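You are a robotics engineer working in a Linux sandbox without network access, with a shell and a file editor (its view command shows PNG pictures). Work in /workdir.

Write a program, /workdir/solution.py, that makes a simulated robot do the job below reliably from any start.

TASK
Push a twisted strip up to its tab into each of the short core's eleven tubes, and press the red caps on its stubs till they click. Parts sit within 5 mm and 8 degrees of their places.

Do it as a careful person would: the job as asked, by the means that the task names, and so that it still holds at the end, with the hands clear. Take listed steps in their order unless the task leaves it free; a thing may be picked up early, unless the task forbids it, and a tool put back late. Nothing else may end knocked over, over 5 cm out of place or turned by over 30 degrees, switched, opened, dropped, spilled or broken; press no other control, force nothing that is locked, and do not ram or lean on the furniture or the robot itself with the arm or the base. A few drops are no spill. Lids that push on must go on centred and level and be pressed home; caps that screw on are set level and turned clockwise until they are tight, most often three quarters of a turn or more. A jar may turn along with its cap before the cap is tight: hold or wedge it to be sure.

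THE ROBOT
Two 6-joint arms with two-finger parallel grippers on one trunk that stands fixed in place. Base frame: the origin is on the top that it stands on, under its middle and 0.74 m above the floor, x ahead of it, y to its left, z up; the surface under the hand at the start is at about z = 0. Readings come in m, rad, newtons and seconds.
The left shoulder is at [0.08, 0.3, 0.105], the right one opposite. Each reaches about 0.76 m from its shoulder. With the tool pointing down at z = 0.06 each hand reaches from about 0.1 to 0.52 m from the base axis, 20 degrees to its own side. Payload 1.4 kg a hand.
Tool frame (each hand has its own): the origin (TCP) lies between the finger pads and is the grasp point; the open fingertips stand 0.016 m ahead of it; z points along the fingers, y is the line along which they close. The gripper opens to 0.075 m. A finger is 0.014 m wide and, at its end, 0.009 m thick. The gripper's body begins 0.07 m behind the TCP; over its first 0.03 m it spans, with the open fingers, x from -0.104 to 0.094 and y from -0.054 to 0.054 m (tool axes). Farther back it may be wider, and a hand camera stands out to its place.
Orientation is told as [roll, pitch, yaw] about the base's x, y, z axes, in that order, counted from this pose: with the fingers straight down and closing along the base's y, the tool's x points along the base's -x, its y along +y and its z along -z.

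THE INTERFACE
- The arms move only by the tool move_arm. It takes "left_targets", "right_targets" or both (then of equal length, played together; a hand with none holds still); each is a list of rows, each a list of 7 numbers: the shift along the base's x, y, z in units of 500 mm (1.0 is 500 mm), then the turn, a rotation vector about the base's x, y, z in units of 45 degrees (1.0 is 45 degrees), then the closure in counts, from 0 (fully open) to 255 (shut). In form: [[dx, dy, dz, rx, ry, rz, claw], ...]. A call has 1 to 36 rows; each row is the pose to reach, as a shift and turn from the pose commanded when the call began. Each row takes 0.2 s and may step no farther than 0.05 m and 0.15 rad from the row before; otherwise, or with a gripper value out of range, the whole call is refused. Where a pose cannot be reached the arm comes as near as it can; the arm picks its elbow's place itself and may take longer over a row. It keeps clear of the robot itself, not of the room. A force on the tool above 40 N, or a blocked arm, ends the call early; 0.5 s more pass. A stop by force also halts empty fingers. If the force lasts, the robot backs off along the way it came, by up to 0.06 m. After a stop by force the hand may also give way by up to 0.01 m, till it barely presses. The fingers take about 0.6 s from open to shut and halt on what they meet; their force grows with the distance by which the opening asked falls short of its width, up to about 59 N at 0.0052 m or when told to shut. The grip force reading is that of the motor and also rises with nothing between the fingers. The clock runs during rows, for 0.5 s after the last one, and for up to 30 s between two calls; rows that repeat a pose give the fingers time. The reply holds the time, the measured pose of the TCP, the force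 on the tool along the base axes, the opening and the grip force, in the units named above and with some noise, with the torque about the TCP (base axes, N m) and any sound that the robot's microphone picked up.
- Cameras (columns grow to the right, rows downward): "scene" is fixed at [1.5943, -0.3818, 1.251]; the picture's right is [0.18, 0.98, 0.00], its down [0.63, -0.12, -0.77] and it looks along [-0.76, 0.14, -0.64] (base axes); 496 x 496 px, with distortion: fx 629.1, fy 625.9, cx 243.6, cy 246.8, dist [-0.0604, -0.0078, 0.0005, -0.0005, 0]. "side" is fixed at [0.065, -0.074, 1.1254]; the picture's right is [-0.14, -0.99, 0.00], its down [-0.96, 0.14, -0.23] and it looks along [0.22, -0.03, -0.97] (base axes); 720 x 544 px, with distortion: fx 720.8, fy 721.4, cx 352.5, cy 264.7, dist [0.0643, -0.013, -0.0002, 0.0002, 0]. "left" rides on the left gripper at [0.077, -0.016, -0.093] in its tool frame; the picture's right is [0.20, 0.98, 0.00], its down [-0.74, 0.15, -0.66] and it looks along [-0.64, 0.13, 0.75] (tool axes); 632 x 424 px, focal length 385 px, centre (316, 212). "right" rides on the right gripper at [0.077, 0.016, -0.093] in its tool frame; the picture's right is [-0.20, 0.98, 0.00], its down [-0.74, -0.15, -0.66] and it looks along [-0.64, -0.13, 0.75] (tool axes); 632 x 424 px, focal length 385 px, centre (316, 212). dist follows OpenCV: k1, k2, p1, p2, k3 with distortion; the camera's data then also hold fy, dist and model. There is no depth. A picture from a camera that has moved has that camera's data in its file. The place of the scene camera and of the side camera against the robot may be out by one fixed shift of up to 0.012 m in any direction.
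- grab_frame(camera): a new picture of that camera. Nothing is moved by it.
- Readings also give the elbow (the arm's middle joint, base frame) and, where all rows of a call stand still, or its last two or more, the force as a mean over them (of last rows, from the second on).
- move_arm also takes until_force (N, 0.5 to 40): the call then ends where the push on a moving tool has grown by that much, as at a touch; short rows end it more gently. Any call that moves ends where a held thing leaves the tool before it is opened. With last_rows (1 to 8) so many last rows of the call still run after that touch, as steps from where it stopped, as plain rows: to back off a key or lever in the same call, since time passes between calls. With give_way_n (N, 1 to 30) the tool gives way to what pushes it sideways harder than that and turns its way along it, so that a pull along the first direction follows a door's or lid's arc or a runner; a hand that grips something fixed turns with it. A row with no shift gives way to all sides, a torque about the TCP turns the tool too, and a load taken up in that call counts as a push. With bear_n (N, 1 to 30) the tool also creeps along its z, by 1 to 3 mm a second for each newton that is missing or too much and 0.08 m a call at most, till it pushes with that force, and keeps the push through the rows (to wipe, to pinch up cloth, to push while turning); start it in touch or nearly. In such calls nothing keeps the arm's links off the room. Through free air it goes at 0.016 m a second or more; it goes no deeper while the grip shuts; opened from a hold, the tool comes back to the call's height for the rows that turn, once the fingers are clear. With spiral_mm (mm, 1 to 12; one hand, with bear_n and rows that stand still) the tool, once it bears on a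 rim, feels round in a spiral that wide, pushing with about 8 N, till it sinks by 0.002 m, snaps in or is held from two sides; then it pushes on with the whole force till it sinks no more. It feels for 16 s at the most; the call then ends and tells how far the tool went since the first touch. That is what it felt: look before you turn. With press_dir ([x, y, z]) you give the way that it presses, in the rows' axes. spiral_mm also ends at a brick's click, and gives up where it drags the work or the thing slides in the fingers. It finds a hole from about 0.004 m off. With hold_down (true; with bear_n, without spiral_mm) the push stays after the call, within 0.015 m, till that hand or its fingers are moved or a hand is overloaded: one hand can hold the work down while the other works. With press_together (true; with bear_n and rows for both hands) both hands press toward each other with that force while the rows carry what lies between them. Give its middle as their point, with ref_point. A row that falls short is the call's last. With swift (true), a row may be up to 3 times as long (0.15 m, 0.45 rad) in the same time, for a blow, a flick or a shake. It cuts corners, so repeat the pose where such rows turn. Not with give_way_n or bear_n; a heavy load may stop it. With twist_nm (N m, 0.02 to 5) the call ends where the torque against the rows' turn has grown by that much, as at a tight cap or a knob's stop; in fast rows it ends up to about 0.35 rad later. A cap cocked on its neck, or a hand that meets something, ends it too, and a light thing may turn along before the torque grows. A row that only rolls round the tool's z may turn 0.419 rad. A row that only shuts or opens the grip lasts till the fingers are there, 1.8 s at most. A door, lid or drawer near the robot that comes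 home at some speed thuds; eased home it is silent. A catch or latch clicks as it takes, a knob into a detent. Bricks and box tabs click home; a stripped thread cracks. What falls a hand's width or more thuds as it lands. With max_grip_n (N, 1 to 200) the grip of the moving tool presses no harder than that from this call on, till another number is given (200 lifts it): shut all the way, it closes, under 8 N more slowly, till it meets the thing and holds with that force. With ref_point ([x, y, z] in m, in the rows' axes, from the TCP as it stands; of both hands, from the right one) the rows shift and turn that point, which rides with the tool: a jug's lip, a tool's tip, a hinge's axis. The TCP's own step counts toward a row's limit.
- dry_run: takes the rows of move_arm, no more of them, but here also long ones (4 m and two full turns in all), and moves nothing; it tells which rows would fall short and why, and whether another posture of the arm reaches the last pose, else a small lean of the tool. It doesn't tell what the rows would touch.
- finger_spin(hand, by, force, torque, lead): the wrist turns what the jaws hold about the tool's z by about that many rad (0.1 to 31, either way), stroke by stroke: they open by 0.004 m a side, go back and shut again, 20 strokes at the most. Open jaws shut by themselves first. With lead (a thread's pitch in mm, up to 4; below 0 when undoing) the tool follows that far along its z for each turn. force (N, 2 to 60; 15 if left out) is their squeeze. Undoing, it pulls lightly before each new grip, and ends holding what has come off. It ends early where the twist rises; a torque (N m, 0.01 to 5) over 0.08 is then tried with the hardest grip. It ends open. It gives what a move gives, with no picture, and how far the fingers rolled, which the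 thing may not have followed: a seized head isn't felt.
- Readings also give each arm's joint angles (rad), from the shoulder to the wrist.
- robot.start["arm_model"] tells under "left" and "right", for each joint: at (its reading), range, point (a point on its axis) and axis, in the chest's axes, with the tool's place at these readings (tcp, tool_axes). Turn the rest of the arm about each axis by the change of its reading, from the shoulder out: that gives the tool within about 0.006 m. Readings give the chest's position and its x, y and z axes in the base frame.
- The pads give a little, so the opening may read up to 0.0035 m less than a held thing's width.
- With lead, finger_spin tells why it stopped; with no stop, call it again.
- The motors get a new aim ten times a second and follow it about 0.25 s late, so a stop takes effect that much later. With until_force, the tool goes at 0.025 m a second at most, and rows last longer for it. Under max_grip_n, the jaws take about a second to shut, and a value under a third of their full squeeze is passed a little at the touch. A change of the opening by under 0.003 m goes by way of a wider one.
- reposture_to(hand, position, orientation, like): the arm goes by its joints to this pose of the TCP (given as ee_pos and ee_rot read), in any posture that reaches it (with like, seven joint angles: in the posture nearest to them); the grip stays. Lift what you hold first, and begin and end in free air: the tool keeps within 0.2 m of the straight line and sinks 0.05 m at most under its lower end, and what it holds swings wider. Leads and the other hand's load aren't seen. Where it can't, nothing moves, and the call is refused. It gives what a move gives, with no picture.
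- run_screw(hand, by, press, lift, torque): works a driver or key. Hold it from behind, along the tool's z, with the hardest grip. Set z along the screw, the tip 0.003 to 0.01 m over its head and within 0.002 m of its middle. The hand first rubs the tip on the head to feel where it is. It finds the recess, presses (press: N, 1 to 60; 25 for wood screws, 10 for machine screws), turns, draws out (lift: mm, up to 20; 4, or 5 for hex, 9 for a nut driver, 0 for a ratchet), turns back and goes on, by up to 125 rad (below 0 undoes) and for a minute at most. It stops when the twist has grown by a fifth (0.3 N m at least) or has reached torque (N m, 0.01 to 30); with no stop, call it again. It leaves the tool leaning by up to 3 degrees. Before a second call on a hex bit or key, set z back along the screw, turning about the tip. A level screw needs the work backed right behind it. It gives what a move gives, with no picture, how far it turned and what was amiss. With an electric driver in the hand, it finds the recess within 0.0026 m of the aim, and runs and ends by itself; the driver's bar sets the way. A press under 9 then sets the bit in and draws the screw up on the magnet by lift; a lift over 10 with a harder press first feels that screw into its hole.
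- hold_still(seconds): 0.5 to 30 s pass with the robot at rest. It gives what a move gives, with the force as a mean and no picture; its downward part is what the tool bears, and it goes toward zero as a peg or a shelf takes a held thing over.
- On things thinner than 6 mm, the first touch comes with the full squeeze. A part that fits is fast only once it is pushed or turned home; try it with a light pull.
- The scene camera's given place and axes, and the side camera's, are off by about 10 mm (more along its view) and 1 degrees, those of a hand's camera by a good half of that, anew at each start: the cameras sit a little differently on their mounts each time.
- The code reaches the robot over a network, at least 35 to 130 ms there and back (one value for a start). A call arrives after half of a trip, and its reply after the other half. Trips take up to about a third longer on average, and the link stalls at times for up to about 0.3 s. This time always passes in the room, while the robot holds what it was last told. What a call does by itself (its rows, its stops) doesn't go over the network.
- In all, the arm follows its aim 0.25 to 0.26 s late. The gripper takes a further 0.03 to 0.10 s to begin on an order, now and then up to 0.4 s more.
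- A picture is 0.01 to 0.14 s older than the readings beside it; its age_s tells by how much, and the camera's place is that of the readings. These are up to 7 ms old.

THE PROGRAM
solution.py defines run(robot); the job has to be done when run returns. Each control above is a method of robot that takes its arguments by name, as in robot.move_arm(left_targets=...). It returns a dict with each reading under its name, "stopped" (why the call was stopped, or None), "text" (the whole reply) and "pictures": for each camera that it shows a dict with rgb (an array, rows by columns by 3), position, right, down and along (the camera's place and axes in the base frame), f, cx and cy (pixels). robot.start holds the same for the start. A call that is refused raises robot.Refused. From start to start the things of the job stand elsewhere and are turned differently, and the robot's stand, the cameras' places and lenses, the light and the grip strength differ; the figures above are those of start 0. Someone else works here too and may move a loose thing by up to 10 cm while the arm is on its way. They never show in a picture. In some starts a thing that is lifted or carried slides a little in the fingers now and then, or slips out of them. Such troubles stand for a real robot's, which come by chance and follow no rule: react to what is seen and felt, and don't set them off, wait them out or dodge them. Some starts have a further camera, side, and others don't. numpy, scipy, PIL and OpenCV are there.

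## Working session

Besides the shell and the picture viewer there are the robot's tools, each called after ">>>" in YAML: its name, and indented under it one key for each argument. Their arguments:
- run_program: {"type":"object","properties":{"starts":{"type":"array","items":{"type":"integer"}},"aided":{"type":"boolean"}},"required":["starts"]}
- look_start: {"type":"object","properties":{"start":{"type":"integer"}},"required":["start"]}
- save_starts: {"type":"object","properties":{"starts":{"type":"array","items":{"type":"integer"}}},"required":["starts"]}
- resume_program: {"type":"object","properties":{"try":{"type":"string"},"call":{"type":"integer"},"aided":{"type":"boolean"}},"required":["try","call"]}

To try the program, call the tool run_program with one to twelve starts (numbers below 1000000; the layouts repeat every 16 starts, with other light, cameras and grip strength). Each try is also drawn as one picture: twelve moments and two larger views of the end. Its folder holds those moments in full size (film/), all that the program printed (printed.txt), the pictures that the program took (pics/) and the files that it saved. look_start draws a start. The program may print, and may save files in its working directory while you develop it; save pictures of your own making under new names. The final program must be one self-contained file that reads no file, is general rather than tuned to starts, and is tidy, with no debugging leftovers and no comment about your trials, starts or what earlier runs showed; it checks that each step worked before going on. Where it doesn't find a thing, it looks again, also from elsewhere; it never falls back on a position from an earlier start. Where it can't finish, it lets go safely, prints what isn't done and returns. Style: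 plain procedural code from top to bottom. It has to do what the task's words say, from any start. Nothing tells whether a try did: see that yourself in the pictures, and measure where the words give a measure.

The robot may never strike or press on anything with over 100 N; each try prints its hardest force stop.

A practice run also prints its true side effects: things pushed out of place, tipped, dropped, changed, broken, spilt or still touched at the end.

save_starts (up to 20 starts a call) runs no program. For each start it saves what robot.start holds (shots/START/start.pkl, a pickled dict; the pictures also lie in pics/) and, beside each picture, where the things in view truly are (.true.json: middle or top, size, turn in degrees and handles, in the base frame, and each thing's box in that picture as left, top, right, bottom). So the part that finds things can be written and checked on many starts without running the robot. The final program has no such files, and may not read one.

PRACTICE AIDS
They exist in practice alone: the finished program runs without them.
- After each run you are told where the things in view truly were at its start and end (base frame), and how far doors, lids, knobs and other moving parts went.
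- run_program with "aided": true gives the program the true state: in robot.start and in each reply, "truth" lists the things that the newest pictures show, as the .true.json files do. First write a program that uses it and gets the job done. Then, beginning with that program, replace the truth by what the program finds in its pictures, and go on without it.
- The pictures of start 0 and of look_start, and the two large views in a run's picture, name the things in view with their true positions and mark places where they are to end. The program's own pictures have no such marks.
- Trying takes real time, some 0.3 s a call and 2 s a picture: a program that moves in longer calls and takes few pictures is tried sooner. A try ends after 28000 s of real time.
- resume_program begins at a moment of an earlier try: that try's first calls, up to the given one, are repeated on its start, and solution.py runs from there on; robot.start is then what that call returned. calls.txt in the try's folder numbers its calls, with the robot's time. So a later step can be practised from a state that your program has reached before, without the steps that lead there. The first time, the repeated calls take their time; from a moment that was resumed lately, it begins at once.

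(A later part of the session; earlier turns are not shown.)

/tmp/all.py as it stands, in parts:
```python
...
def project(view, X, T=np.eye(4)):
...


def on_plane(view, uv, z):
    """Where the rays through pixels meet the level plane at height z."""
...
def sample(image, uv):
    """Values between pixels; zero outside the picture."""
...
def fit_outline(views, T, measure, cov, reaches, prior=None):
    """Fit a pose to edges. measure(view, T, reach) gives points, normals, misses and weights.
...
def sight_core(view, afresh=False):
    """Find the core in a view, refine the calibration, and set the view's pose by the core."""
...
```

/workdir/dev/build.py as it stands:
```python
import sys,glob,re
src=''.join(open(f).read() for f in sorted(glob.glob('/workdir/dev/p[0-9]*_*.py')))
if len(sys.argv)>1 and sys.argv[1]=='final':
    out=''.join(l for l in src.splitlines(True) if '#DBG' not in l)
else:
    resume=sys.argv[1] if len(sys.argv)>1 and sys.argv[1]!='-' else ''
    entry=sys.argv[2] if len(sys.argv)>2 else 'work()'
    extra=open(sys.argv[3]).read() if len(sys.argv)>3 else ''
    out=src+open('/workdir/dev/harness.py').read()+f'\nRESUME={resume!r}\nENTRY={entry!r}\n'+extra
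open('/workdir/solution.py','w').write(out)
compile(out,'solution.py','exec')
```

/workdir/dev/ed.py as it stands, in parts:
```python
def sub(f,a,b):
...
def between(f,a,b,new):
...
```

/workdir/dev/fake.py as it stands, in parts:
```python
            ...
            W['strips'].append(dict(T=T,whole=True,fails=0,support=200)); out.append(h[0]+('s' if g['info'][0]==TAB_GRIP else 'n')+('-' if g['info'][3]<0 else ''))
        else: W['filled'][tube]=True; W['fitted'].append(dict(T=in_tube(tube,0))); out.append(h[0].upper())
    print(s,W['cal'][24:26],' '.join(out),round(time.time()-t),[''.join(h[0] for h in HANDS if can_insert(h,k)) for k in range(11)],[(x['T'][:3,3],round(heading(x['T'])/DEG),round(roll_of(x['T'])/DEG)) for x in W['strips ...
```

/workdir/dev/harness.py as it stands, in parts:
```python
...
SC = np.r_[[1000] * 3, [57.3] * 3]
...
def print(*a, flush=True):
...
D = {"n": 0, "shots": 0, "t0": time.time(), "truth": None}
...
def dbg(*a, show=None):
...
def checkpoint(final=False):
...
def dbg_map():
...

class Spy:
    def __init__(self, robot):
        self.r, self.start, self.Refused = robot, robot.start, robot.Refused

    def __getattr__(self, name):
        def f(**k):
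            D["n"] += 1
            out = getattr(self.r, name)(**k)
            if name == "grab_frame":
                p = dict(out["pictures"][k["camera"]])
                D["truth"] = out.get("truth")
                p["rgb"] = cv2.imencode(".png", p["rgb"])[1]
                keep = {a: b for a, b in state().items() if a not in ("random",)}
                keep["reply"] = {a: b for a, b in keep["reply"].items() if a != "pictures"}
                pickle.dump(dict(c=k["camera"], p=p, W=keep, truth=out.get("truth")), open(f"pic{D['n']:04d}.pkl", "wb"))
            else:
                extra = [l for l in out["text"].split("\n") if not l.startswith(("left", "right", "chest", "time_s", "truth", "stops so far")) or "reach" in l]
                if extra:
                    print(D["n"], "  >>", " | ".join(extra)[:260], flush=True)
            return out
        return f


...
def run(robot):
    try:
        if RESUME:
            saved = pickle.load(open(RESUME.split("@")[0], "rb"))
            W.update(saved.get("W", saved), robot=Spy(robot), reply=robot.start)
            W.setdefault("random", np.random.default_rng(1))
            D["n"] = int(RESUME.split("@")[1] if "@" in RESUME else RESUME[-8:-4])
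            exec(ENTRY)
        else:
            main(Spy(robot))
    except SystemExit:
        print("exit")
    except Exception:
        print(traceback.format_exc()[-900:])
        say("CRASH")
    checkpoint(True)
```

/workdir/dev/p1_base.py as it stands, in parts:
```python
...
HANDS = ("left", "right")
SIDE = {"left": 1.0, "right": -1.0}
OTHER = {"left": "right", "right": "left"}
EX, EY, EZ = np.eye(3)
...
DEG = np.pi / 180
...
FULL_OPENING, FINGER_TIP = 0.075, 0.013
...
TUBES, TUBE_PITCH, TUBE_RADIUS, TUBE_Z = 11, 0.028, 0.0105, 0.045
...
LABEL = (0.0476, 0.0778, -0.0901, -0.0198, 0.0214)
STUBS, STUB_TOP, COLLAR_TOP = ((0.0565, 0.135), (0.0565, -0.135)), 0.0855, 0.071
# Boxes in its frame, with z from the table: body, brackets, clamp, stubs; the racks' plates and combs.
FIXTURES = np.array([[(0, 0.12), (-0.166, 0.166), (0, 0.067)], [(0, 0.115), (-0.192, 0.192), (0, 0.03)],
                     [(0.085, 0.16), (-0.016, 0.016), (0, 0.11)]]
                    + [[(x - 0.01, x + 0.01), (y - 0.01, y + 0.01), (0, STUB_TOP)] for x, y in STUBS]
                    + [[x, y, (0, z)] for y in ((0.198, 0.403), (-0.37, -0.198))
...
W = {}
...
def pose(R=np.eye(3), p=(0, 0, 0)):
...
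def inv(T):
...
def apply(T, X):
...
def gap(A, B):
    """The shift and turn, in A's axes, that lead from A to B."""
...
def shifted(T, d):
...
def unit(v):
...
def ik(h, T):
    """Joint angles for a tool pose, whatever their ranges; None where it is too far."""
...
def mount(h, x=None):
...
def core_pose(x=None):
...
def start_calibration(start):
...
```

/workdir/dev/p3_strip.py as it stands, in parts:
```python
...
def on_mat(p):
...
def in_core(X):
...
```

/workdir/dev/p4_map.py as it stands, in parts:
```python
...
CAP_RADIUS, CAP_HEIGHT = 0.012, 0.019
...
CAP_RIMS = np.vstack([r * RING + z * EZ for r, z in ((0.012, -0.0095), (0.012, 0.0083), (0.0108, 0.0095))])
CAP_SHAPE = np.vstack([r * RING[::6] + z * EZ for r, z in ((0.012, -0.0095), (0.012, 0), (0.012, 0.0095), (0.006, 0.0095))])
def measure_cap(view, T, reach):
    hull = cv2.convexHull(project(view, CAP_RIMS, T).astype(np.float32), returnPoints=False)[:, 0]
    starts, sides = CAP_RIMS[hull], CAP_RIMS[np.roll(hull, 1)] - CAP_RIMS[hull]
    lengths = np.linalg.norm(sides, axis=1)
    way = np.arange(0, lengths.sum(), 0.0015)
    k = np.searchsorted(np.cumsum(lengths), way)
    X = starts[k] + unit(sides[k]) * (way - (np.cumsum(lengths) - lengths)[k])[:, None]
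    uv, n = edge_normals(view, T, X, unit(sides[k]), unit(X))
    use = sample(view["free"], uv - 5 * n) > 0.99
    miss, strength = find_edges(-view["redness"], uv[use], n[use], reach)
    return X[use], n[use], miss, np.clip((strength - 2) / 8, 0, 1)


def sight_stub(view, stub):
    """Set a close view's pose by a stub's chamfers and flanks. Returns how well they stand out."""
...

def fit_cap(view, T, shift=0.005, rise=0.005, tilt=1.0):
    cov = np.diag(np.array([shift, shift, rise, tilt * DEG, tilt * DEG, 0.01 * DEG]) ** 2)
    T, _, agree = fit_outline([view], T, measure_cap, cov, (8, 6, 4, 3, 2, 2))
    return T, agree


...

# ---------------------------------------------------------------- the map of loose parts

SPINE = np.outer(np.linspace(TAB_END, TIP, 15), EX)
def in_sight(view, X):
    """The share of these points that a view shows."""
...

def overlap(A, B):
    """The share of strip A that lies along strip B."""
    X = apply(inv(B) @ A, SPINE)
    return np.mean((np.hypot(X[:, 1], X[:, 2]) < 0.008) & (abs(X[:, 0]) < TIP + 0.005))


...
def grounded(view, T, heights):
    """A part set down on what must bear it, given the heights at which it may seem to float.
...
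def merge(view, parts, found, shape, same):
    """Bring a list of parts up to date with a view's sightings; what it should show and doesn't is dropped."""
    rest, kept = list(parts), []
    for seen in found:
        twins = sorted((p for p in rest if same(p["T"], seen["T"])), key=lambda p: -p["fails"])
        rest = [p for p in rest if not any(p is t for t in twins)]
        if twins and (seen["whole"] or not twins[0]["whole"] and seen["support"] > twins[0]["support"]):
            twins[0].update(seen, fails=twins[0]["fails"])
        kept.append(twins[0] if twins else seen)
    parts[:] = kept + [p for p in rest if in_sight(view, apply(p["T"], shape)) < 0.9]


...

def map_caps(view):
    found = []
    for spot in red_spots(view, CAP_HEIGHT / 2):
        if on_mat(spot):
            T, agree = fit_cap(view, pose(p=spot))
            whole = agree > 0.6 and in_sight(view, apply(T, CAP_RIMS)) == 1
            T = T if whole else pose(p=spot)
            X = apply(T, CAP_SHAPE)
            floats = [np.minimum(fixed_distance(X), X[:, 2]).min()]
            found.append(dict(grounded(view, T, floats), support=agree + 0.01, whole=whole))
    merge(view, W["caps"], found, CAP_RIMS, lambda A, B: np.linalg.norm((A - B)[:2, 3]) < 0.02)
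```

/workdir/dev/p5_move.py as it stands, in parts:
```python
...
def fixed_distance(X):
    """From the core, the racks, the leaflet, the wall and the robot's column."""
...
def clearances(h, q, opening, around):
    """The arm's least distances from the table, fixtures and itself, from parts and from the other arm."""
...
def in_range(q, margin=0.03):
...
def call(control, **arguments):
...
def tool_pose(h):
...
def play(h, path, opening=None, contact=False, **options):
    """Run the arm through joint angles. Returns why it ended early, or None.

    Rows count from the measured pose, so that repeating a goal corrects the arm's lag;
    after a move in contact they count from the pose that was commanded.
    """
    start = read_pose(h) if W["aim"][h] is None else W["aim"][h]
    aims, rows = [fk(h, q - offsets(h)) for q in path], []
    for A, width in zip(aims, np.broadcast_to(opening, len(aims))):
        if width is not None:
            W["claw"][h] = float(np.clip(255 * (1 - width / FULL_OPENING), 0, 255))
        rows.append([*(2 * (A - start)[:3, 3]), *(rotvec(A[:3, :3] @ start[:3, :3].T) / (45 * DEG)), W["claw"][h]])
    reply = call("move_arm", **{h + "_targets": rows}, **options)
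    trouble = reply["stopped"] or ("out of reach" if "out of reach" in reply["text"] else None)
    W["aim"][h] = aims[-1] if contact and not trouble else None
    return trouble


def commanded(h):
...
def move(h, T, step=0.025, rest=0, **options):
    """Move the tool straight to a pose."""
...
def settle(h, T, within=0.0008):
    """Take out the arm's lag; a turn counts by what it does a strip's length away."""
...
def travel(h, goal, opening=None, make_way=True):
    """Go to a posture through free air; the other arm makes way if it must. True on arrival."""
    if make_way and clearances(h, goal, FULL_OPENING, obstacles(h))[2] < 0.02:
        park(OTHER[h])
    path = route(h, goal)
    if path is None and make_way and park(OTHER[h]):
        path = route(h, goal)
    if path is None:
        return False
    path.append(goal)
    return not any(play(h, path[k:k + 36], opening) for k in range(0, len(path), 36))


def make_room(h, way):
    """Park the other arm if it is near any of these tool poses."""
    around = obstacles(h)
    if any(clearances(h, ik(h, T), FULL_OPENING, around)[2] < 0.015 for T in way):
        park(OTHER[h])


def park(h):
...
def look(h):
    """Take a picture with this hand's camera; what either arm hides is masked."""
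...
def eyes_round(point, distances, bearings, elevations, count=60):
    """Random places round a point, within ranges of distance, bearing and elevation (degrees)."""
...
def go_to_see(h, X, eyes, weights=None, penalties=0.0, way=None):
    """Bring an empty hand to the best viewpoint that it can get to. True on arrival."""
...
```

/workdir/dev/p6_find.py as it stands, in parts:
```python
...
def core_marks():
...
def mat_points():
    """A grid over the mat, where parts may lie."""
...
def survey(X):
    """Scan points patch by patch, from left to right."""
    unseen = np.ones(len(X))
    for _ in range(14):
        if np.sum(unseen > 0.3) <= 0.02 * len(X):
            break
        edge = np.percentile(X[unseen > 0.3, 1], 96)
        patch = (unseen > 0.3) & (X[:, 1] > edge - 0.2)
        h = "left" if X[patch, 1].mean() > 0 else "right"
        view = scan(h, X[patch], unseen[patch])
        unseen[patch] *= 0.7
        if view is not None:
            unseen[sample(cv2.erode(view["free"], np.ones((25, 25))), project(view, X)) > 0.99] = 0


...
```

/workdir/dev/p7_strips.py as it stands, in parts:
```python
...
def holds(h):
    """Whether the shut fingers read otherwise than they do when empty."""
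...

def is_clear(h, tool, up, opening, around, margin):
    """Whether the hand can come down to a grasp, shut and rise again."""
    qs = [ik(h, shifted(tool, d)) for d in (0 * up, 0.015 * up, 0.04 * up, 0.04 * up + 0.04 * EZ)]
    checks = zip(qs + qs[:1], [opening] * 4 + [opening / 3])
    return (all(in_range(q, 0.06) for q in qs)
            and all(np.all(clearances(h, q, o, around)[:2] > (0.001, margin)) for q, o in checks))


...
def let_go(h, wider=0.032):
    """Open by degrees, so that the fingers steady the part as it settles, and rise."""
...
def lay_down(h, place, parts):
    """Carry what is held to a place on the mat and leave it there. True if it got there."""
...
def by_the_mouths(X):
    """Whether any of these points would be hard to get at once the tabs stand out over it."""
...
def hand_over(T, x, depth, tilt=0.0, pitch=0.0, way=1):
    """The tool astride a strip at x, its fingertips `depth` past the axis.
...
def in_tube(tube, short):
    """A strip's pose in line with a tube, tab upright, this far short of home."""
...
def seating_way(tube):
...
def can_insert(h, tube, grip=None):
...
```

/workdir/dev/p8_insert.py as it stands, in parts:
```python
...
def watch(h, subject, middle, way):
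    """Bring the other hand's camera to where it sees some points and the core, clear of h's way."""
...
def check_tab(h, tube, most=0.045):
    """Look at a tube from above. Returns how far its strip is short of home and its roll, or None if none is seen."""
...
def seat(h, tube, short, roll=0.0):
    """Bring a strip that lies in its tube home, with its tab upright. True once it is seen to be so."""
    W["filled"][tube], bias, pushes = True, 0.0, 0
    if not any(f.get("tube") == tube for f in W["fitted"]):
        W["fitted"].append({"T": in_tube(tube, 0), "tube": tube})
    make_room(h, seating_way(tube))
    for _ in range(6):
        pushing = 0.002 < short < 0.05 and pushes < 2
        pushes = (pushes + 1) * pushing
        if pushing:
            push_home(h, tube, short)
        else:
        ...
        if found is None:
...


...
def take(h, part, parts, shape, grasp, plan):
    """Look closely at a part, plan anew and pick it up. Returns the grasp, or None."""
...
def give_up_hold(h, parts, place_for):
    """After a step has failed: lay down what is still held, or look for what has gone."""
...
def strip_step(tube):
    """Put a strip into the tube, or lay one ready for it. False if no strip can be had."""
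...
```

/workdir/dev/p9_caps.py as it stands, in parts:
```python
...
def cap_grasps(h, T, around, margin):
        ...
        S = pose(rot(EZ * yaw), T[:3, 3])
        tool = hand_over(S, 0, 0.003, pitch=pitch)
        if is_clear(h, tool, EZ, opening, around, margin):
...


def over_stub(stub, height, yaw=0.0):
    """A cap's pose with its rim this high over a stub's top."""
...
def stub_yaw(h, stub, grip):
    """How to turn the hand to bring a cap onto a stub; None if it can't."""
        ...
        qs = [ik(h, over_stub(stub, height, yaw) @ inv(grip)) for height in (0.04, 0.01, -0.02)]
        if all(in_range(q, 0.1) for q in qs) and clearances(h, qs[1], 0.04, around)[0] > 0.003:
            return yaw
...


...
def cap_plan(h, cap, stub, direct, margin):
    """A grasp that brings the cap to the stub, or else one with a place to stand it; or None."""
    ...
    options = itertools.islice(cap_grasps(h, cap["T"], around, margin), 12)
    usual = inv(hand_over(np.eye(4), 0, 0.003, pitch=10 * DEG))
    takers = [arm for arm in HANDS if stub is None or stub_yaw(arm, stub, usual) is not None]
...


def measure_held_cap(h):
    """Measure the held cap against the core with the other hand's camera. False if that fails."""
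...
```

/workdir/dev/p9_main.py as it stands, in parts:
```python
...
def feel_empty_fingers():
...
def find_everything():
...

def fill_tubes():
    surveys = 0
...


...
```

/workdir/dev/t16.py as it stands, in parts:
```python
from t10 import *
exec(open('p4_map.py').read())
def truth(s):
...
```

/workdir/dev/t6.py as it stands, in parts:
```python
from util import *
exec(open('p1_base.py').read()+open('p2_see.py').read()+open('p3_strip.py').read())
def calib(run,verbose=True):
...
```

```bash
cd /workdir/dev; python - <<'E'
from ed import *
# geometry
sub('p1_base.py','''STUBS, STUB_TOP, COLLAR_TOP = ((0.0565, 0.135), (0.0565, -0.135)), 0.0855, 0.071''','''STUBS, STUB_TOP, COLLAR_TOP, CORE_TOP = np.array([(0.0565, 0.135), (0.0565, -0.135)]), 0.0855, 0.071, 0.067''')
sub('p1_base.py','''(-0.166, 0.166), (0, 0.067)]''','''(-0.166, 0.166), (0, CORE_TOP)]''')
sub('p1_base.py','''[[(x - 0.01, x + 0.01), (y - 0.01, y + 0.01), (0, STUB_TOP)] for x, y in STUBS]''','''[[(x - 0.012, x + 0.012), (y - 0.012, y + 0.012), (0, 0.09)] for x, y in STUBS]''')
sub('p1_base.py','clamp, stubs;','clamp, capped stubs;')
sub('p4_map.py','''    use = sample(view["free"], uv - 5 * n) > 0.99
''','''    mirroring = (X[:, 2] > 0.009) & (0 < unit(apply(inv(T), view["T"][:3, 3]))[2] < 0.45)
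    use = (sample(view["free"], uv - 5 * n) > 0.99) & ~mirroring
''')
between('p4_map.py','def fit_cap','# ---------------------------------------------------------------- the map','''def fit_cap(views, T, shift, rise):
    cov = np.diag(np.array([shift, shift, rise, 0.7 * DEG, 0.7 * DEG, 0.01 * DEG]) ** 2)
    T, _, agree = fit_outline(views, T, measure_cap, cov, (12, 9, 7, 5, 4, 3, 2, 2))
    return T, agree


def red_spots(view):
    """Where red patches of a cap's size lie, on the mat or loose on the core."""
    _, _, stats, middles = cv2.connectedComponentsWithStats((view["red"] > 0.3).astype(np.uint8))
    spots = []
    for uv, pixels in zip(middles[1:], stats[1:, 4]):
        spot = on_plane(view, uv, CORE_TOP + CAP_HEIGHT / 2)
        if in_core(spot[None])[0]:
            loose = np.linalg.norm(apply(inv(core_pose()), spot)[:2] - STUBS, axis=1).min() > 0.02
        else:
            spot = on_plane(view, uv, CAP_HEIGHT / 2)
            loose = on_mat(spot)
        if loose and 0.00015 < pixels * (apply(inv(view["T"]), spot)[2] / view["f"]) ** 2 < 0.0012:
            spots.append(spot)
    return spots


''')
between('p4_map.py','def map_caps',None,'''def map_caps(view):
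    found = []
    for spot in red_spots(view):
        T, agree = fit_cap([view], pose(p=spot), 0.005, 0.005)
        whole = agree > 0.6 and in_sight(view, apply(T, CAP_RIMS)) == 1
        T = T if whole else pose(p=spot)
        X = apply(T, CAP_SHAPE)
        floats = [np.minimum(fixed_distance(X), X[:, 2]).min()]
        found.append(dict(grounded(view, T, floats), support=agree + 0.01, whole=whole))
    merge(view, W["caps"], found, CAP_SHAPE, lambda A, B: np.linalg.norm((A - B)[:2, 3]) < 0.02)
''')
sub('p4_map.py','''def overlap(A, B):''','''def behind_fixtures(view, X):
    steps = X[:, None] + unit(view["T"][:3, 3] - X)[:, None] * np.arange(0.015, 0.12, 0.015)[:, None]
    return fixed_distance(steps.reshape(-1, 3)).reshape(len(X), -1).min(1) < 0


def overlap(A, B):''')
sub('p4_map.py','''    parts[:] = kept + [p for p in rest if in_sight(view, apply(p["T"], shape)) < 0.9]''','''    parts[:] = kept + [p for p in rest if in_sight(view, apply(p["T"], shape)) < 0.9
                       or behind_fixtures(view, apply(p["T"], shape)).mean() > 0.2]''')
sub('p6_find.py','''            unseen[sample(cv2.erode(view["free"], np.ones((25, 25))), project(view, X)) > 0.99] = 0''','''            framed = sample(cv2.erode(view["free"], np.ones((25, 25))), project(view, X)) > 0.99
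            unseen[framed & ~behind_fixtures(view, X)] = 0''')
# moving
sub('p5_move.py','''    reply = call("move_arm", **{h + "_targets": rows}, **options)
''','''    try:
        reply = call("move_arm", **{h + "_targets": rows}, **options)
    except W["robot"].Refused as refusal:
        dbg("REFUSED", refusal)  #DBG
        return str(refusal)
''')
sub('p5_move.py','''    if make_way and clearances(h, goal''','''    if not in_range(goal, 0):
        return False
    if make_way and clearances(h, goal''')
sub('p5_move.py','''    if any(clearances(h, ik(h, T), FULL_OPENING, around)[2] < 0.015 for T in way):''','''    if any(q is not None and clearances(h, q, FULL_OPENING, around)[2] < 0.015 for q in (ik(h, T) for T in way)):''')
sub('p7_strips.py','def is_clear(h, tool, up, opening, around, margin):','def is_clear(h, tool, up, opening, around, margins):')
sub('p7_strips.py','[:2] > (0.001, margin)) for q, o in checks))','[:2] > margins) for q, o in checks))')
sub('p7_strips.py','is_clear(h, tool, up, opening, around, margin):\n                yield','is_clear(h, tool, up, opening, around, (0.001, margin)):\n                yield')
sub('p9_caps.py','tool = hand_over(S, 0, 0.003, pitch=pitch)','tool = hand_over(S, 0, 0.002, pitch=pitch)')
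sub('p9_caps.py','around, margin):\n            yield','around, (max(margin, 0.001), margin)):\n            yield')
sub('p9_caps.py','clearances(h, qs[1], 0.04, around)[0] > 0.003:','np.all(clearances(h, qs[1], 0.04, around)[:2] > (0.002, 0.012)):')
sub('p9_caps.py','0, 0.003, pitch=10 * DEG))','0, 0.002, pitch=10 * DEG))')
between('p9_caps.py','def measure_held_cap',None,'''def choose_cap(caps, stub):
    """The cap, arm and grasp to go on with. With no stub given, the cap is only to be stood elsewhere."""
    jobs = []
    for cap, h, direct, margin in itertools.product(caps, HANDS, (True, False), (0.003, -0.002)):
        y = cap["T"][1, 3]
        cost = (not direct) + 1.2 * cap["fails"] + 1.5 * (margin < 0) + 0.5 * (not cap["whole"]) - y * SIDE[h]
        if cap["fails"] < 8:
            jobs.append((cost + (0 if stub is None else abs(y - over_stub(stub, 0)[1, 3])), cap, h, direct, margin))
    for _, cap, h, direct, margin in sorted(jobs, key=lambda job: job[0]):
        grasp = cap_plan(h, cap, stub, direct, margin)
        if grasp:
            return cap, h, grasp
    return None


def measure_held_cap(h, stub):
    """Measure the held cap against its stub with both hands' cameras. False if that fails."""
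    held, tool = W["held"][h], tool_pose(h)
    beside, own = look(OTHER[h]), look(h)
    views = [beside, own] if sight_core(beside) or sight_core(beside, afresh=True) else [own]
    own["T"], seen = tool @ mount(h), tool @ held["grip"]
    score = sight_stub(own, stub)
    T, agree = fit_cap([own], own["T"] @ inv(mount(h)) @ held["grip"], 0.003, 0.003)
    T, both = fit_cap(views, T, 0.003, 0.003)
    dbg("cap grip", len(views), score, W["dbg"], agree, both, gap(seen, T) * SC, true_caps(), show=(own, [(T, measure_cap)]))  #DBG
    dbg("cap side", np.linalg.norm((beside["T"] - T)[:3, 3]), show=(beside, [(T, measure_cap)]))  #DBG
    if max(agree, both) < 0.5:
        return False
    held["grip"] = inv(tool) @ T
    return True


def cap_height(h):
    """How far the held cap's rim is over the stubs' tops."""
    return (tool_pose(h) @ W["held"][h]["grip"])[2, 3] - over_stub(0, 0)[2, 3]


def clicked():
    return "snap" in W["reply"]["text"]


def start_cap(h, stub, yaw):
    """Bring the held cap down over the stub. True once it has sunk onto it."""
    def at(height):
        return over_stub(stub, height, yaw) @ inv(W["held"][h]["grip"])

    if not travel(h, ik(h, at(0.04))):
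        return False
    for attempt in range(5):
        if attempt % 2 == 0:
            subject = np.vstack([apply(over_stub(stub, z), CAP_SHAPE[:12:2]) for z in (0.015, -0.015)])
            watch(h, subject, over_stub(stub, 0)[:3, 3], [at(z) for z in (0.05, 0.015, -0.02)])
        move(h, at(0.015), 0.012)
        settle(h, at(0.015))
        if not holds(h):
            return False
        if not measure_held_cap(h, stub):
            continue
        for height in (0.009, 0.006, 0.004, 0.0025):
            move(h, at(height))
        dbg("over", (tool_pose(h) - at(0))[:3, 3] * 1000)  #DBG
        move(h, at(-0.009), 0.003, contact=True)
        dbg("sunk", (tool_pose(h) - at(0))[:3, 3] * 1000, W["reply"][h + "_wrist_force"])  #DBG
        if cap_height(h) > -0.005 and attempt:
            play(h, [commanded(h)] * 2, bear_n=12, spiral_mm=6, press_dir=[0, 0, -1])
        if cap_height(h) < -0.005:
            return True
        move(h, shifted(tool_pose(h), 0.008 * EZ), 0.004)
    move(h, at(0.04), 0.012)
    return False


def press_down(h, home):
    """Press straight down on a cap, harder by degrees, till it clicks; then ease off. True if it clicked."""
    heard = clicked()
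    for beyond in (0.008, 0.013, 0.018):
        if heard or move(h, shifted(home, -beyond * EZ), 0.003, contact=True):
            break
        heard = clicked()
        dbg("press", heard, (tool_pose(h) - home)[:3, 3] * 1000, W["reply"][h + "_wrist_force"])  #DBG
    heard = heard or clicked()
    move(h, tool_pose(h), contact=True)
    return heard


def check_cap(h, stub):
    """Look at a stub. Returns how far its cap is above home, or None if it has none."""
    home = over_stub(stub, COLLAR_TOP - STUB_TOP)
    X = np.vstack([apply(home, CAP_SHAPE[::2]), apply(core_pose(), core_marks())])
    for _ in range(3):
        if go_to_see(h, X, eyes_round(home[:3, 3], (0.17, 0.26), (150, 210), (30, 45))):
            view = look(h)
            if sight_core(view) or sight_core(view, afresh=True):
                T, agree = fit_cap([view], home, 0.0005, 0.006)
                dbg("cap seen", agree, gap(home, T) * SC, true_caps(), show=(view, [(T, measure_cap)]))  #DBG
                if agree > 0.5:
                    return gap(home, T)[2]
    return None


def press_cap(h, stub):
    """Press the held cap onto a stub. True if it has left the hand that way."""
    yaw = stub_yaw(h, stub, W["held"][h]["grip"])
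    if yaw is None or not start_cap(h, stub, yaw):
        return False
    home = over_stub(stub, COLLAR_TOP - STUB_TOP, yaw)
    heard = press_down(h, home @ inv(W["held"][h]["grip"]))
    let_go(h, 0.016)
    on_top = hand_over(home, 0, -CAP_HEIGHT / 2)
    for presses in range(3):
        proud = check_cap(h, stub)
        W["capped"][stub] = proud is not None or heard
        W["clicked"][stub] = (proud is None and heard) or (proud is not None and proud < 0.002 and (heard or presses > 0))
        if W["clicked"][stub] or proud is None or not travel(h, ik(h, shifted(on_top, 0.03 * EZ)), 0):
            break
        settle(h, shifted(on_top, 0.02 * EZ))
        heard = press_down(h, on_top)
        move(h, shifted(on_top, 0.04 * EZ), 0.015)
    return True


def cap_step(caps, stub):
    """Put one of these caps on the stub, or stand it somewhere better. False if none can be had."""
    job = choose_cap(caps, stub)
    if job is None:
        return False
    cap, h, grasp = job
    dbg("chose", "cap", stub, h, cap["T"][:3, 3], "place" in grasp)  #DBG
    grasp = take(h, cap, W["caps"], CAP_SHAPE, grasp, lambda h, c, *how: cap_plan(h, c, stub, *how))
    if grasp and not (lay_down(h, grasp["place"], W["caps"]) if "place" in grasp else press_cap(h, stub)):
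        give_up_hold(h, W["caps"], cap_place)
    return True
''')
between('p9_main.py','def fill_tubes',None,'''def clear_the_mouths():
    """Move caps that the tabs would shut in."""
    for _ in range(5):
        checkpoint()  #DBG
        if not cap_step([cap for cap in W["caps"] if by_the_mouths(apply(cap["T"], CAP_SHAPE))], None):
            break


def crowding_caps():
    return [cap for cap in W["caps"]
            if any(cdist(apply(strip["T"], SPINE), cap["T"][None, :3, 3]).min() < 0.06 for strip in W["strips"])]


def fill_tubes():
    surveys = 0
    for _ in range(60):
        checkpoint()  #DBG
        if W["filled"].all() or surveys > 3:
            break
        if not strip_step(int(np.argmin(W["filled"]))) and not (surveys and cap_step(crowding_caps(), None)):
            surveys += 1
            survey(mat_points())
            dbg_map()  #DBG


def inspect_tabs():
    """Look at every tab and seat again those that have shifted, till they and their neighbours are right."""
    doubtful = W["filled"].copy()
    for _ in range(3 * TUBES):
        if not doubtful.any():
            break
        checkpoint()  #DBG
        tube = int(np.argmax(doubtful))
        h = max(HANDS, key=lambda arm: can_insert(arm, tube) + SIDE[arm] * in_tube(tube, 0)[1, 3])
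        make_room(h, seating_way(tube))
        found, doubtful[tube] = check_tab(h, tube), False
        W["seated"][tube] = found is not None and found[0] < 0.0035 and abs(found[1]) < 5.5 * DEG
        if found is None:
            W["filled"][tube] = False
            W["fitted"] = [f for f in W["fitted"] if f["tube"] != tube]
        elif not W["seated"][tube]:
            W["seated"][tube] = seat(h, tube, *found)
            doubtful |= W["filled"] & (abs(np.arange(TUBES) - tube) == 1)


def cap_stubs():
    surveys = 0
    for _ in range(16):
        checkpoint()  #DBG
        if all(W["capped"]) or surveys > 2:
            break
        if not any(cap_step(W["caps"], stub) for stub, done in enumerate(W["capped"]) if not done):
            surveys += 1
            survey(mat_points())


def report():
    for tube in np.flatnonzero(~W["seated"]):
        print(f"Not done: tube {tube + 1} from the left", "is not seated." if W["filled"][tube] else "has no strip.")
    for stub, side in enumerate(HANDS):
        if not W["clicked"][stub]:
            print(f"Not done: the {side} stub", "has a cap that isn't home." if W["capped"][stub] else "has no cap.")


def work():
    clear_the_mouths()
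    for _ in range(3):
        fill_tubes()
        filled = W["filled"].copy()
        inspect_tabs()
        if np.array_equal(filled, W["filled"]):
            break
    cap_stubs()


def run(robot):
    W.update(robot=robot, reply=robot.start, random=np.random.default_rng(0), strips=[], caps=[], fitted=[],
             filled=np.zeros(TUBES, bool), seated=np.zeros(TUBES, bool), capped=[False, False], clicked=[False, False],
             claw=dict.fromkeys(HANDS, 0), aim=dict.fromkeys(HANDS), held=dict.fromkeys(HANDS))
    start_calibration(robot.start)
    feel_empty_fingers()
    for h in HANDS:
        park(h)
    if find_everything():
        work()
    else:
        print("Not done: the core was not found.")
    for h in HANDS:
        park(h)
    report()
''')
sub('harness.py','class Spy:','''def true_caps():
    return [(x["centre"], x["tilt"]) for x in D["truth"] or [] if x["name"][0] == "r"]


class Spy:''')
sub('harness.py','''            W.setdefault("random", np.random.default_rng(1))
''','''            W.setdefault("random", np.random.default_rng(1))
            W.setdefault("clicked", [False, False])
''')
sub('p8_insert.py','f.get("tube") == tube','f["tube"] == tube')
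sub('fake.py',"dict(T=in_tube(tube,0)))","dict(T=in_tube(tube,0),tube=tube))")
E
cat > x3.py <<'E'
def exp():
    for c in W['caps']: c['T'][2,3]=0.0095; c['support']=1
    clear_the_mouths(); cap_stubs()
    for h in HANDS: park(h)
E
python build.py /workdir/runs/010_start4/state0051.pkl 'exp()' x3.py
```

```text
(no output)
```

>>> resume_program:
  try: "010_start4"
  call: 51
  aided: true

```text
start 4: the program ran to its end; ended at 272 s after 75 calls; force stops 0; side effects: none; picture: runs/016_start4/film.png
truly, at the start (base frame, m): tabbed strip middle [0.359, 0.377, 0.03], turned 0.0 degrees; tabbed strip middle [0.359, 0.344, 0.03], turned 0.0 degrees; tabbed strip middle [0.326, 0.483, 0.009], turned 49.0 degrees; tabbed strip middle [0.216, 0.361, 0.009], turned 91.0 degrees; tabbed strip middle [0.281, 0.038, 0.009], turned -15.0 degrees; tabbed strip middle [0.191, 0.169, 0.009], turned 61.0 degrees; tabbed strip middle [0.291, -0.174, 0.01], turned -178.0 degrees; tabbed strip middle [0.359, -0.257, 0.03], turned 0.0 degrees; tabbed strip middle [0.303, -0.083, 0.01], turned -129.0 degrees; tabbed strip middle [0.347, -0.412, 0.01], turned 6.0 degrees; tabbed strip middle [0.359, -0.356, 0.03], turned 0.0 degrees; red dust cap middle [0.33, 0.121, 0.01], turned -37.0 degrees; red dust cap middle [0.2, -0.138, 0.01], turned 11.0 degrees; leaflet middle [0.639, -0.005, 0.133], turned -90.0 degrees
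truly, at the end (base frame, m): tabbed strip middle [0.359, 0.377, 0.03], turned 0.0 degrees; tabbed strip middle [0.359, 0.344, 0.03], turned 0.0 degrees; tabbed strip middle [0.326, 0.483, 0.009], turned 49.0 degrees; tabbed strip middle [0.216, 0.361, 0.009], turned 91.0 degrees; tabbed strip middle [0.281, 0.038, 0.009], turned -15.0 degrees; tabbed strip middle [0.191, 0.169, 0.009], turned 61.0 degrees; tabbed strip middle [0.291, -0.174, 0.01], turned -178.0 degrees; tabbed strip middle [0.359, -0.257, 0.03], turned 0.0 degrees; tabbed strip middle [0.303, -0.083, 0.01], turned -129.0 degrees; tabbed strip middle [0.347, -0.412, 0.01], turned 6.0 degrees; tabbed strip middle [0.359, -0.356, 0.03], turned 0.0 degrees; red dust cap middle [0.415, -0.14, 0.081], turned -84.0 degrees; red dust cap middle [0.415, 0.13, 0.081], turned 41.0 degrees
```

```bash
cd /workdir/runs; cat $(ls -d */ | tail -1)dbg.txt | cut -c1-250
```

```text
51 checkpoint; sim 157.8 real 178 cpu 1
51 chose cap None left [0.327,0.116,0.01] True 
53 close True 1.01 [0.327,0.118,0.01] 7.028e-06 0.03984 d0053_close.jpg
53 plan -0.0005119 (40, 15, 0.046) True 
59 down 2.037 [0.604,0.322,0.0] [-7.3, 3.4, 8.3] 
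60 at grasp [-2.2,0.4,-2.3,-0.3,-0.4,0.0] 
61 shut 0.0226 53.6 True [-1.3,0.0,-2.2,-0.1,-0.2,-0.1] 
66 down 1.177 [4.4,-1.5,0.0] [-2.8, 1.4, 10.4] 
67 laid [0.276,0.124,0.01] -3.228 0 0.0226 
69 checkpoint; sim 186.2 real 223 cpu 7
69 checkpoint; sim 186.2 real 223 cpu 7
69 chose cap 0 left [0.196,-0.143,0.01] False 
71 close True 1.01 [0.202,-0.142,0.01] 7.481e-05 -0.1174 d0071_close.jpg
71 plan 0.0008486 (20, -30, 0.046) False 
77 down 0.01557 [0.294,-0.59,0.0] [0.4, -0.7, 0.5] 
78 at grasp [0.313,0.688,-0.354,0.265,-0.254,-0.253] 
79 shut 0.0223 52.8 True [-0.7,0.1,-1.1,0.3,-0.4,-0.3] 
85 cap grip 2 2.756 (array([2., 2.]), np.float32(1.1968888)) 1 0.85 [-1.5,-0.8,1.6,0.1,0.0,0.0] [([0.279, 0.129, 0.01], 0), ([0.413, 0.129, 0.113], 0)] d0085_cap grip.jpg
85 cap side 0.2985 d0085_cap side.jpg
89 over [0.0,-0.3,2.9] 
90 sunk [-0.0,0.3,-9.7] [0.1, -0.2, 0.6] 
91   >> heard: snap
91 press True [-0.1,0.5,-2.8] [-1.8, 0.7, 13.4] 
96 cap seen 1 [-0.047,-0.358,-0.43,-0.138,0.028,-0.0] [([0.279, 0.129, 0.01], 0), ([0.415, 0.13, 0.081], 0)] d0096_cap seen.jpg
96 checkpoint; sim 226.2 real 300 cpu 12
96 chose cap 1 right [0.276,0.124,0.01] False 
99 close True 1.01 [0.28,0.13,0.01] 1.189e-05 0.1503 d0099_close.jpg
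99 plan 0.0007627 (20, 30, 0.046) False 
102 down 2.063 [-0.388,0.347,0.0] [-0.8, 0.6, 8.8] 
103 at grasp [-1.0,0.5,-2.7,0.0,-0.0,-0.3] 
104 shut 0.023 52.9 True [-1.2,-0.1,-2.4,0.1,-0.0,0.0] 
113 cap grip 2 2.493 (array([-1.,  2.]), np.float32(1.296226)) 1 0.9016 [-2.7,1.4,-0.1,0.2,0.2,0.0] [([0.412, -0.138, 0.111], 1), ([0.415, 0.13, 0.081], 0)] d0113_cap grip.jpg
113 cap side 0.2586 d0113_cap side.jpg
117 over [-0.7,0.1,2.0] 
118 sunk [-0.2,-0.3,-7.7] [0.6, 0.2, 0.6] 
119   >> heard: snap
119 press True [-0.7,-0.8,-1.6] [-1.0, -0.5, 14.2] 
124 cap seen 1 [0.093,0.033,-0.351,0.037,0.006,-0.0] [([0.415, -0.14, 0.081], 0), ([0.415, 0.13, 0.081], 0)] d0124_cap seen.jpg
124 checkpoint; sim 266.5 real 365 cpu 18
126 checkpoint; sim 272.1 real 369 cpu 18
```

```bash
cd /workdir/dev; python build.py; time python fake.py 0 1 2 3 4 5 6 7 2>&1 | cut -c1-330
```

```text
0 [ 0.36  -0.106] R R R R R R R ln- R ln- R ln R ln R 16 ['lr', 'lr', 'lr', 'lr', 'lr', 'r', 'r', 'r', 'r', 'r', 'r'] []
1 [ 0.36  -0.073] L L rn- L R R R R R ln R ln- R rn- R 13 ['lr', 'lr', 'lr', 'lr', 'lr', 'lr', 'r', 'r', 'r', 'r', 'r'] []
2 [ 0.36  -0.056] L L rn- L L R R R ln- R ln- R rn- R rn- R 10 ['l', 'lr', 'lr', 'lr', 'lr', 'lr', 'r', 'r', 'r', 'r', 'r'] []
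3 [ 0.36  -0.056] ln- L L L L R R R rn R ln R ln- R rs- R 12 ['l', 'lr', 'lr', 'lr', 'lr', 'lr', 'r', 'r', 'r', 'r', 'r'] []
4 [ 0.36  -0.006] L L L L rn- L R L R R R rn- R 9 ['l', 'l', 'lr', 'lr', 'lr', 'lr', 'lr', 'lr', 'r', 'r', 'r'] []
5 [0.31  0.094] L L ln L L L R R ln L ln L ln L rn R 18 ['l', 'l', 'l', 'l', 'l', 'lr', 'lr', 'lr', 'lr', 'lr', 'lr'] []
6 [ 0.36  -0.156] R L rn- L R R R rs- R R ln- R ls- R rn R 15 ['lr', 'lr', 'lr', 'r', 'r', 'r', 'r', 'r', 'r', 'r', 'r'] []
7 [ 0.36  -0.156] ln- L L rn- L R R R R R R ln R rn R 12 ['lr', 'lr', 'lr', 'r', 'r', 'r', 'r', 'r', 'r', 'r', 'r'] []
real	1m45.802s
user	1m45.557s
sys	0m0.257s
```

>>> run_program:
  starts: [17,21]
  aided: true

```text
start 17: the program ran to its end; ended at 2267 s after 924 calls; force stops 4, the hardest at 48 N; side effects: none; picture: runs/017_start17/film.png
truly, at the start (base frame, m): tabbed strip middle [0.324, 0.162, 0.029], turned 119.0 degrees; tabbed strip middle [0.276, 0.272, 0.024], turned 25.0 degrees; tabbed strip middle [0.332, 0.363, 0.009], turned 12.0 degrees; tabbed strip middle [0.345, -0.107, 0.009], turned -84.0 degrees; tabbed strip middle [0.238, 0.045, 0.009], turned 20.0 degrees; tabbed strip middle [0.22, -0.066, 0.01], turned 12.0 degrees; tabbed strip middle [0.211, -0.21, 0.01], turned 141.0 degrees; tabbed strip middle [0.359, -0.357, 0.03], turned 0.0 degrees; tabbed strip middle [0.359, -0.39, 0.03], turned 0.0 degrees; tabbed strip middle [0.363, -0.518, 0.011], turned 113.0 degrees; tabbed strip middle [0.205, -0.342, 0.01], turned 42.0 degrees; red dust cap middle [0.448, 0.174, 0.01], turned -25.0 degrees; red dust cap middle [0.234, -0.117, 0.01], turned 1.0 degrees; leaflet middle [0.633, -0.081, 0.133], turned -91.0 degrees
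truly, at the end (base frame, m): tabbed strip middle [0.409, -0.189, 0.043], turned 0.0 degrees; tabbed strip middle [0.409, -0.217, 0.043], turned 1.0 degrees; tabbed strip middle [0.408, 0.036, 0.043], turned 0.0 degrees; tabbed strip middle [0.408, 0.007, 0.043], turned 1.0 degrees; tabbed strip middle [0.409, -0.049, 0.043], turned 1.0 degrees; tabbed strip middle [0.409, -0.021, 0.043], turned 1.0 degrees; tabbed strip middle [0.409, -0.077, 0.043], turned 0.0 degrees; tabbed strip middle [0.409, -0.105, 0.043], turned 1.0 degrees; tabbed strip middle [0.409, -0.133, 0.043], turned 0.0 degrees; tabbed strip middle [0.409, -0.161, 0.043], turned 0.0 degrees; tabbed strip middle [0.205, -0.342, 0.01], turned 42.0 degrees; red dust cap middle [0.415, -0.24, 0.081], turned -31.0 degrees; red dust cap middle [0.415, 0.03, 0.081], turned 34.0 degrees; leaflet middle [0.633, -0.081, 0.133], turned -91.0 degrees

start 21: the program ran to its end; ended at 1510 s after 645 calls; force stops 0; side effects: none; picture: runs/017_start21/film.png
truly, at the start (base frame, m): tabbed strip middle [0.309, 0.477, 0.03], turned 0.0 degrees; tabbed strip middle [0.182, 0.242, 0.009], turned -100.0 degrees; tabbed strip middle [0.309, 0.411, 0.03], turned 0.0 degrees; tabbed strip middle [0.186, 0.412, 0.009], turned 90.0 degrees; tabbed strip middle [0.228, 0.544, 0.009], turned 6.0 degrees; tabbed strip middle [0.292, 0.054, 0.009], turned -95.0 degrees; tabbed strip middle [0.162, 0.034, 0.009], turned -32.0 degrees; tabbed strip middle [0.173, -0.091, 0.01], turned -160.0 degrees; tabbed strip middle [0.201, -0.136, 0.019], turned -13.0 degrees; tabbed strip middle [0.307, -0.347, 0.01], turned 45.0 degrees; tabbed strip middle [0.309, -0.256, 0.03], turned 0.0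 degrees; red dust cap middle [0.167, 0.055, 0.01], turned 141.0 degrees; red dust cap middle [0.287, 0.182, 0.01], turned -26.0 degrees; leaflet middle [0.579, 0.076, 0.133], turned -91.0 degrees
truly, at the end (base frame, m): tabbed strip middle [0.231, 0.08, 0.009], turned -46.0 degrees; tabbed strip middle [0.182, 0.243, 0.009], turned -101.0 degrees; tabbed strip middle [0.359, 0.206, 0.042], turned 0.0 degrees; tabbed strip middle [0.186, 0.412, 0.009], turned 90.0 degrees; tabbed strip middle [0.328, 0.234, 0.042], turned 1.0 degrees; tabbed strip middle [0.359, 0.151, 0.043], turned 0.0 degrees; tabbed strip middle [0.341, 0.123, 0.043], turned 0.0 degrees; tabbed strip middle [0.358, 0.179, 0.042], turned 0.0 degrees; tabbed strip middle [0.163, -0.054, 0.009], turned -7.0 degrees; tabbed strip middle [0.307, -0.347, 0.01], turned 45.0 degrees; tabbed strip middle [0.359, 0.095, 0.043], turned 0.0 degrees; red dust cap middle [0.307, 0.146, 0.01], turned -159.0 degrees; red dust cap middle [0.177, 0.157, 0.01], turned 76.0 degrees; leaflet middle [0.579, 0.076, 0.133], turned -91.0 degrees
```

```bash
cd /workdir/runs; for d in $(ls -d 017*/); do echo $d; tail -3 $d/dbg.txt | cut -c1-200; done
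```

```text
017_start17/
924 cap seen 1 [0.096,0.005,-0.332,0.089,0.022,-0.0] [([0.415, -0.24, 0.081], 0), ([0.415, 0.03, 0.081], 0)] d0924_cap seen.jpg
exit
924 checkpoint; sim 2266.4 real 3116 cpu 988
017_start21/
634 give up False [0.2,0.035,0.031] 
exit
645 checkpoint; sim 1509.7 real 2225 cpu 620
```

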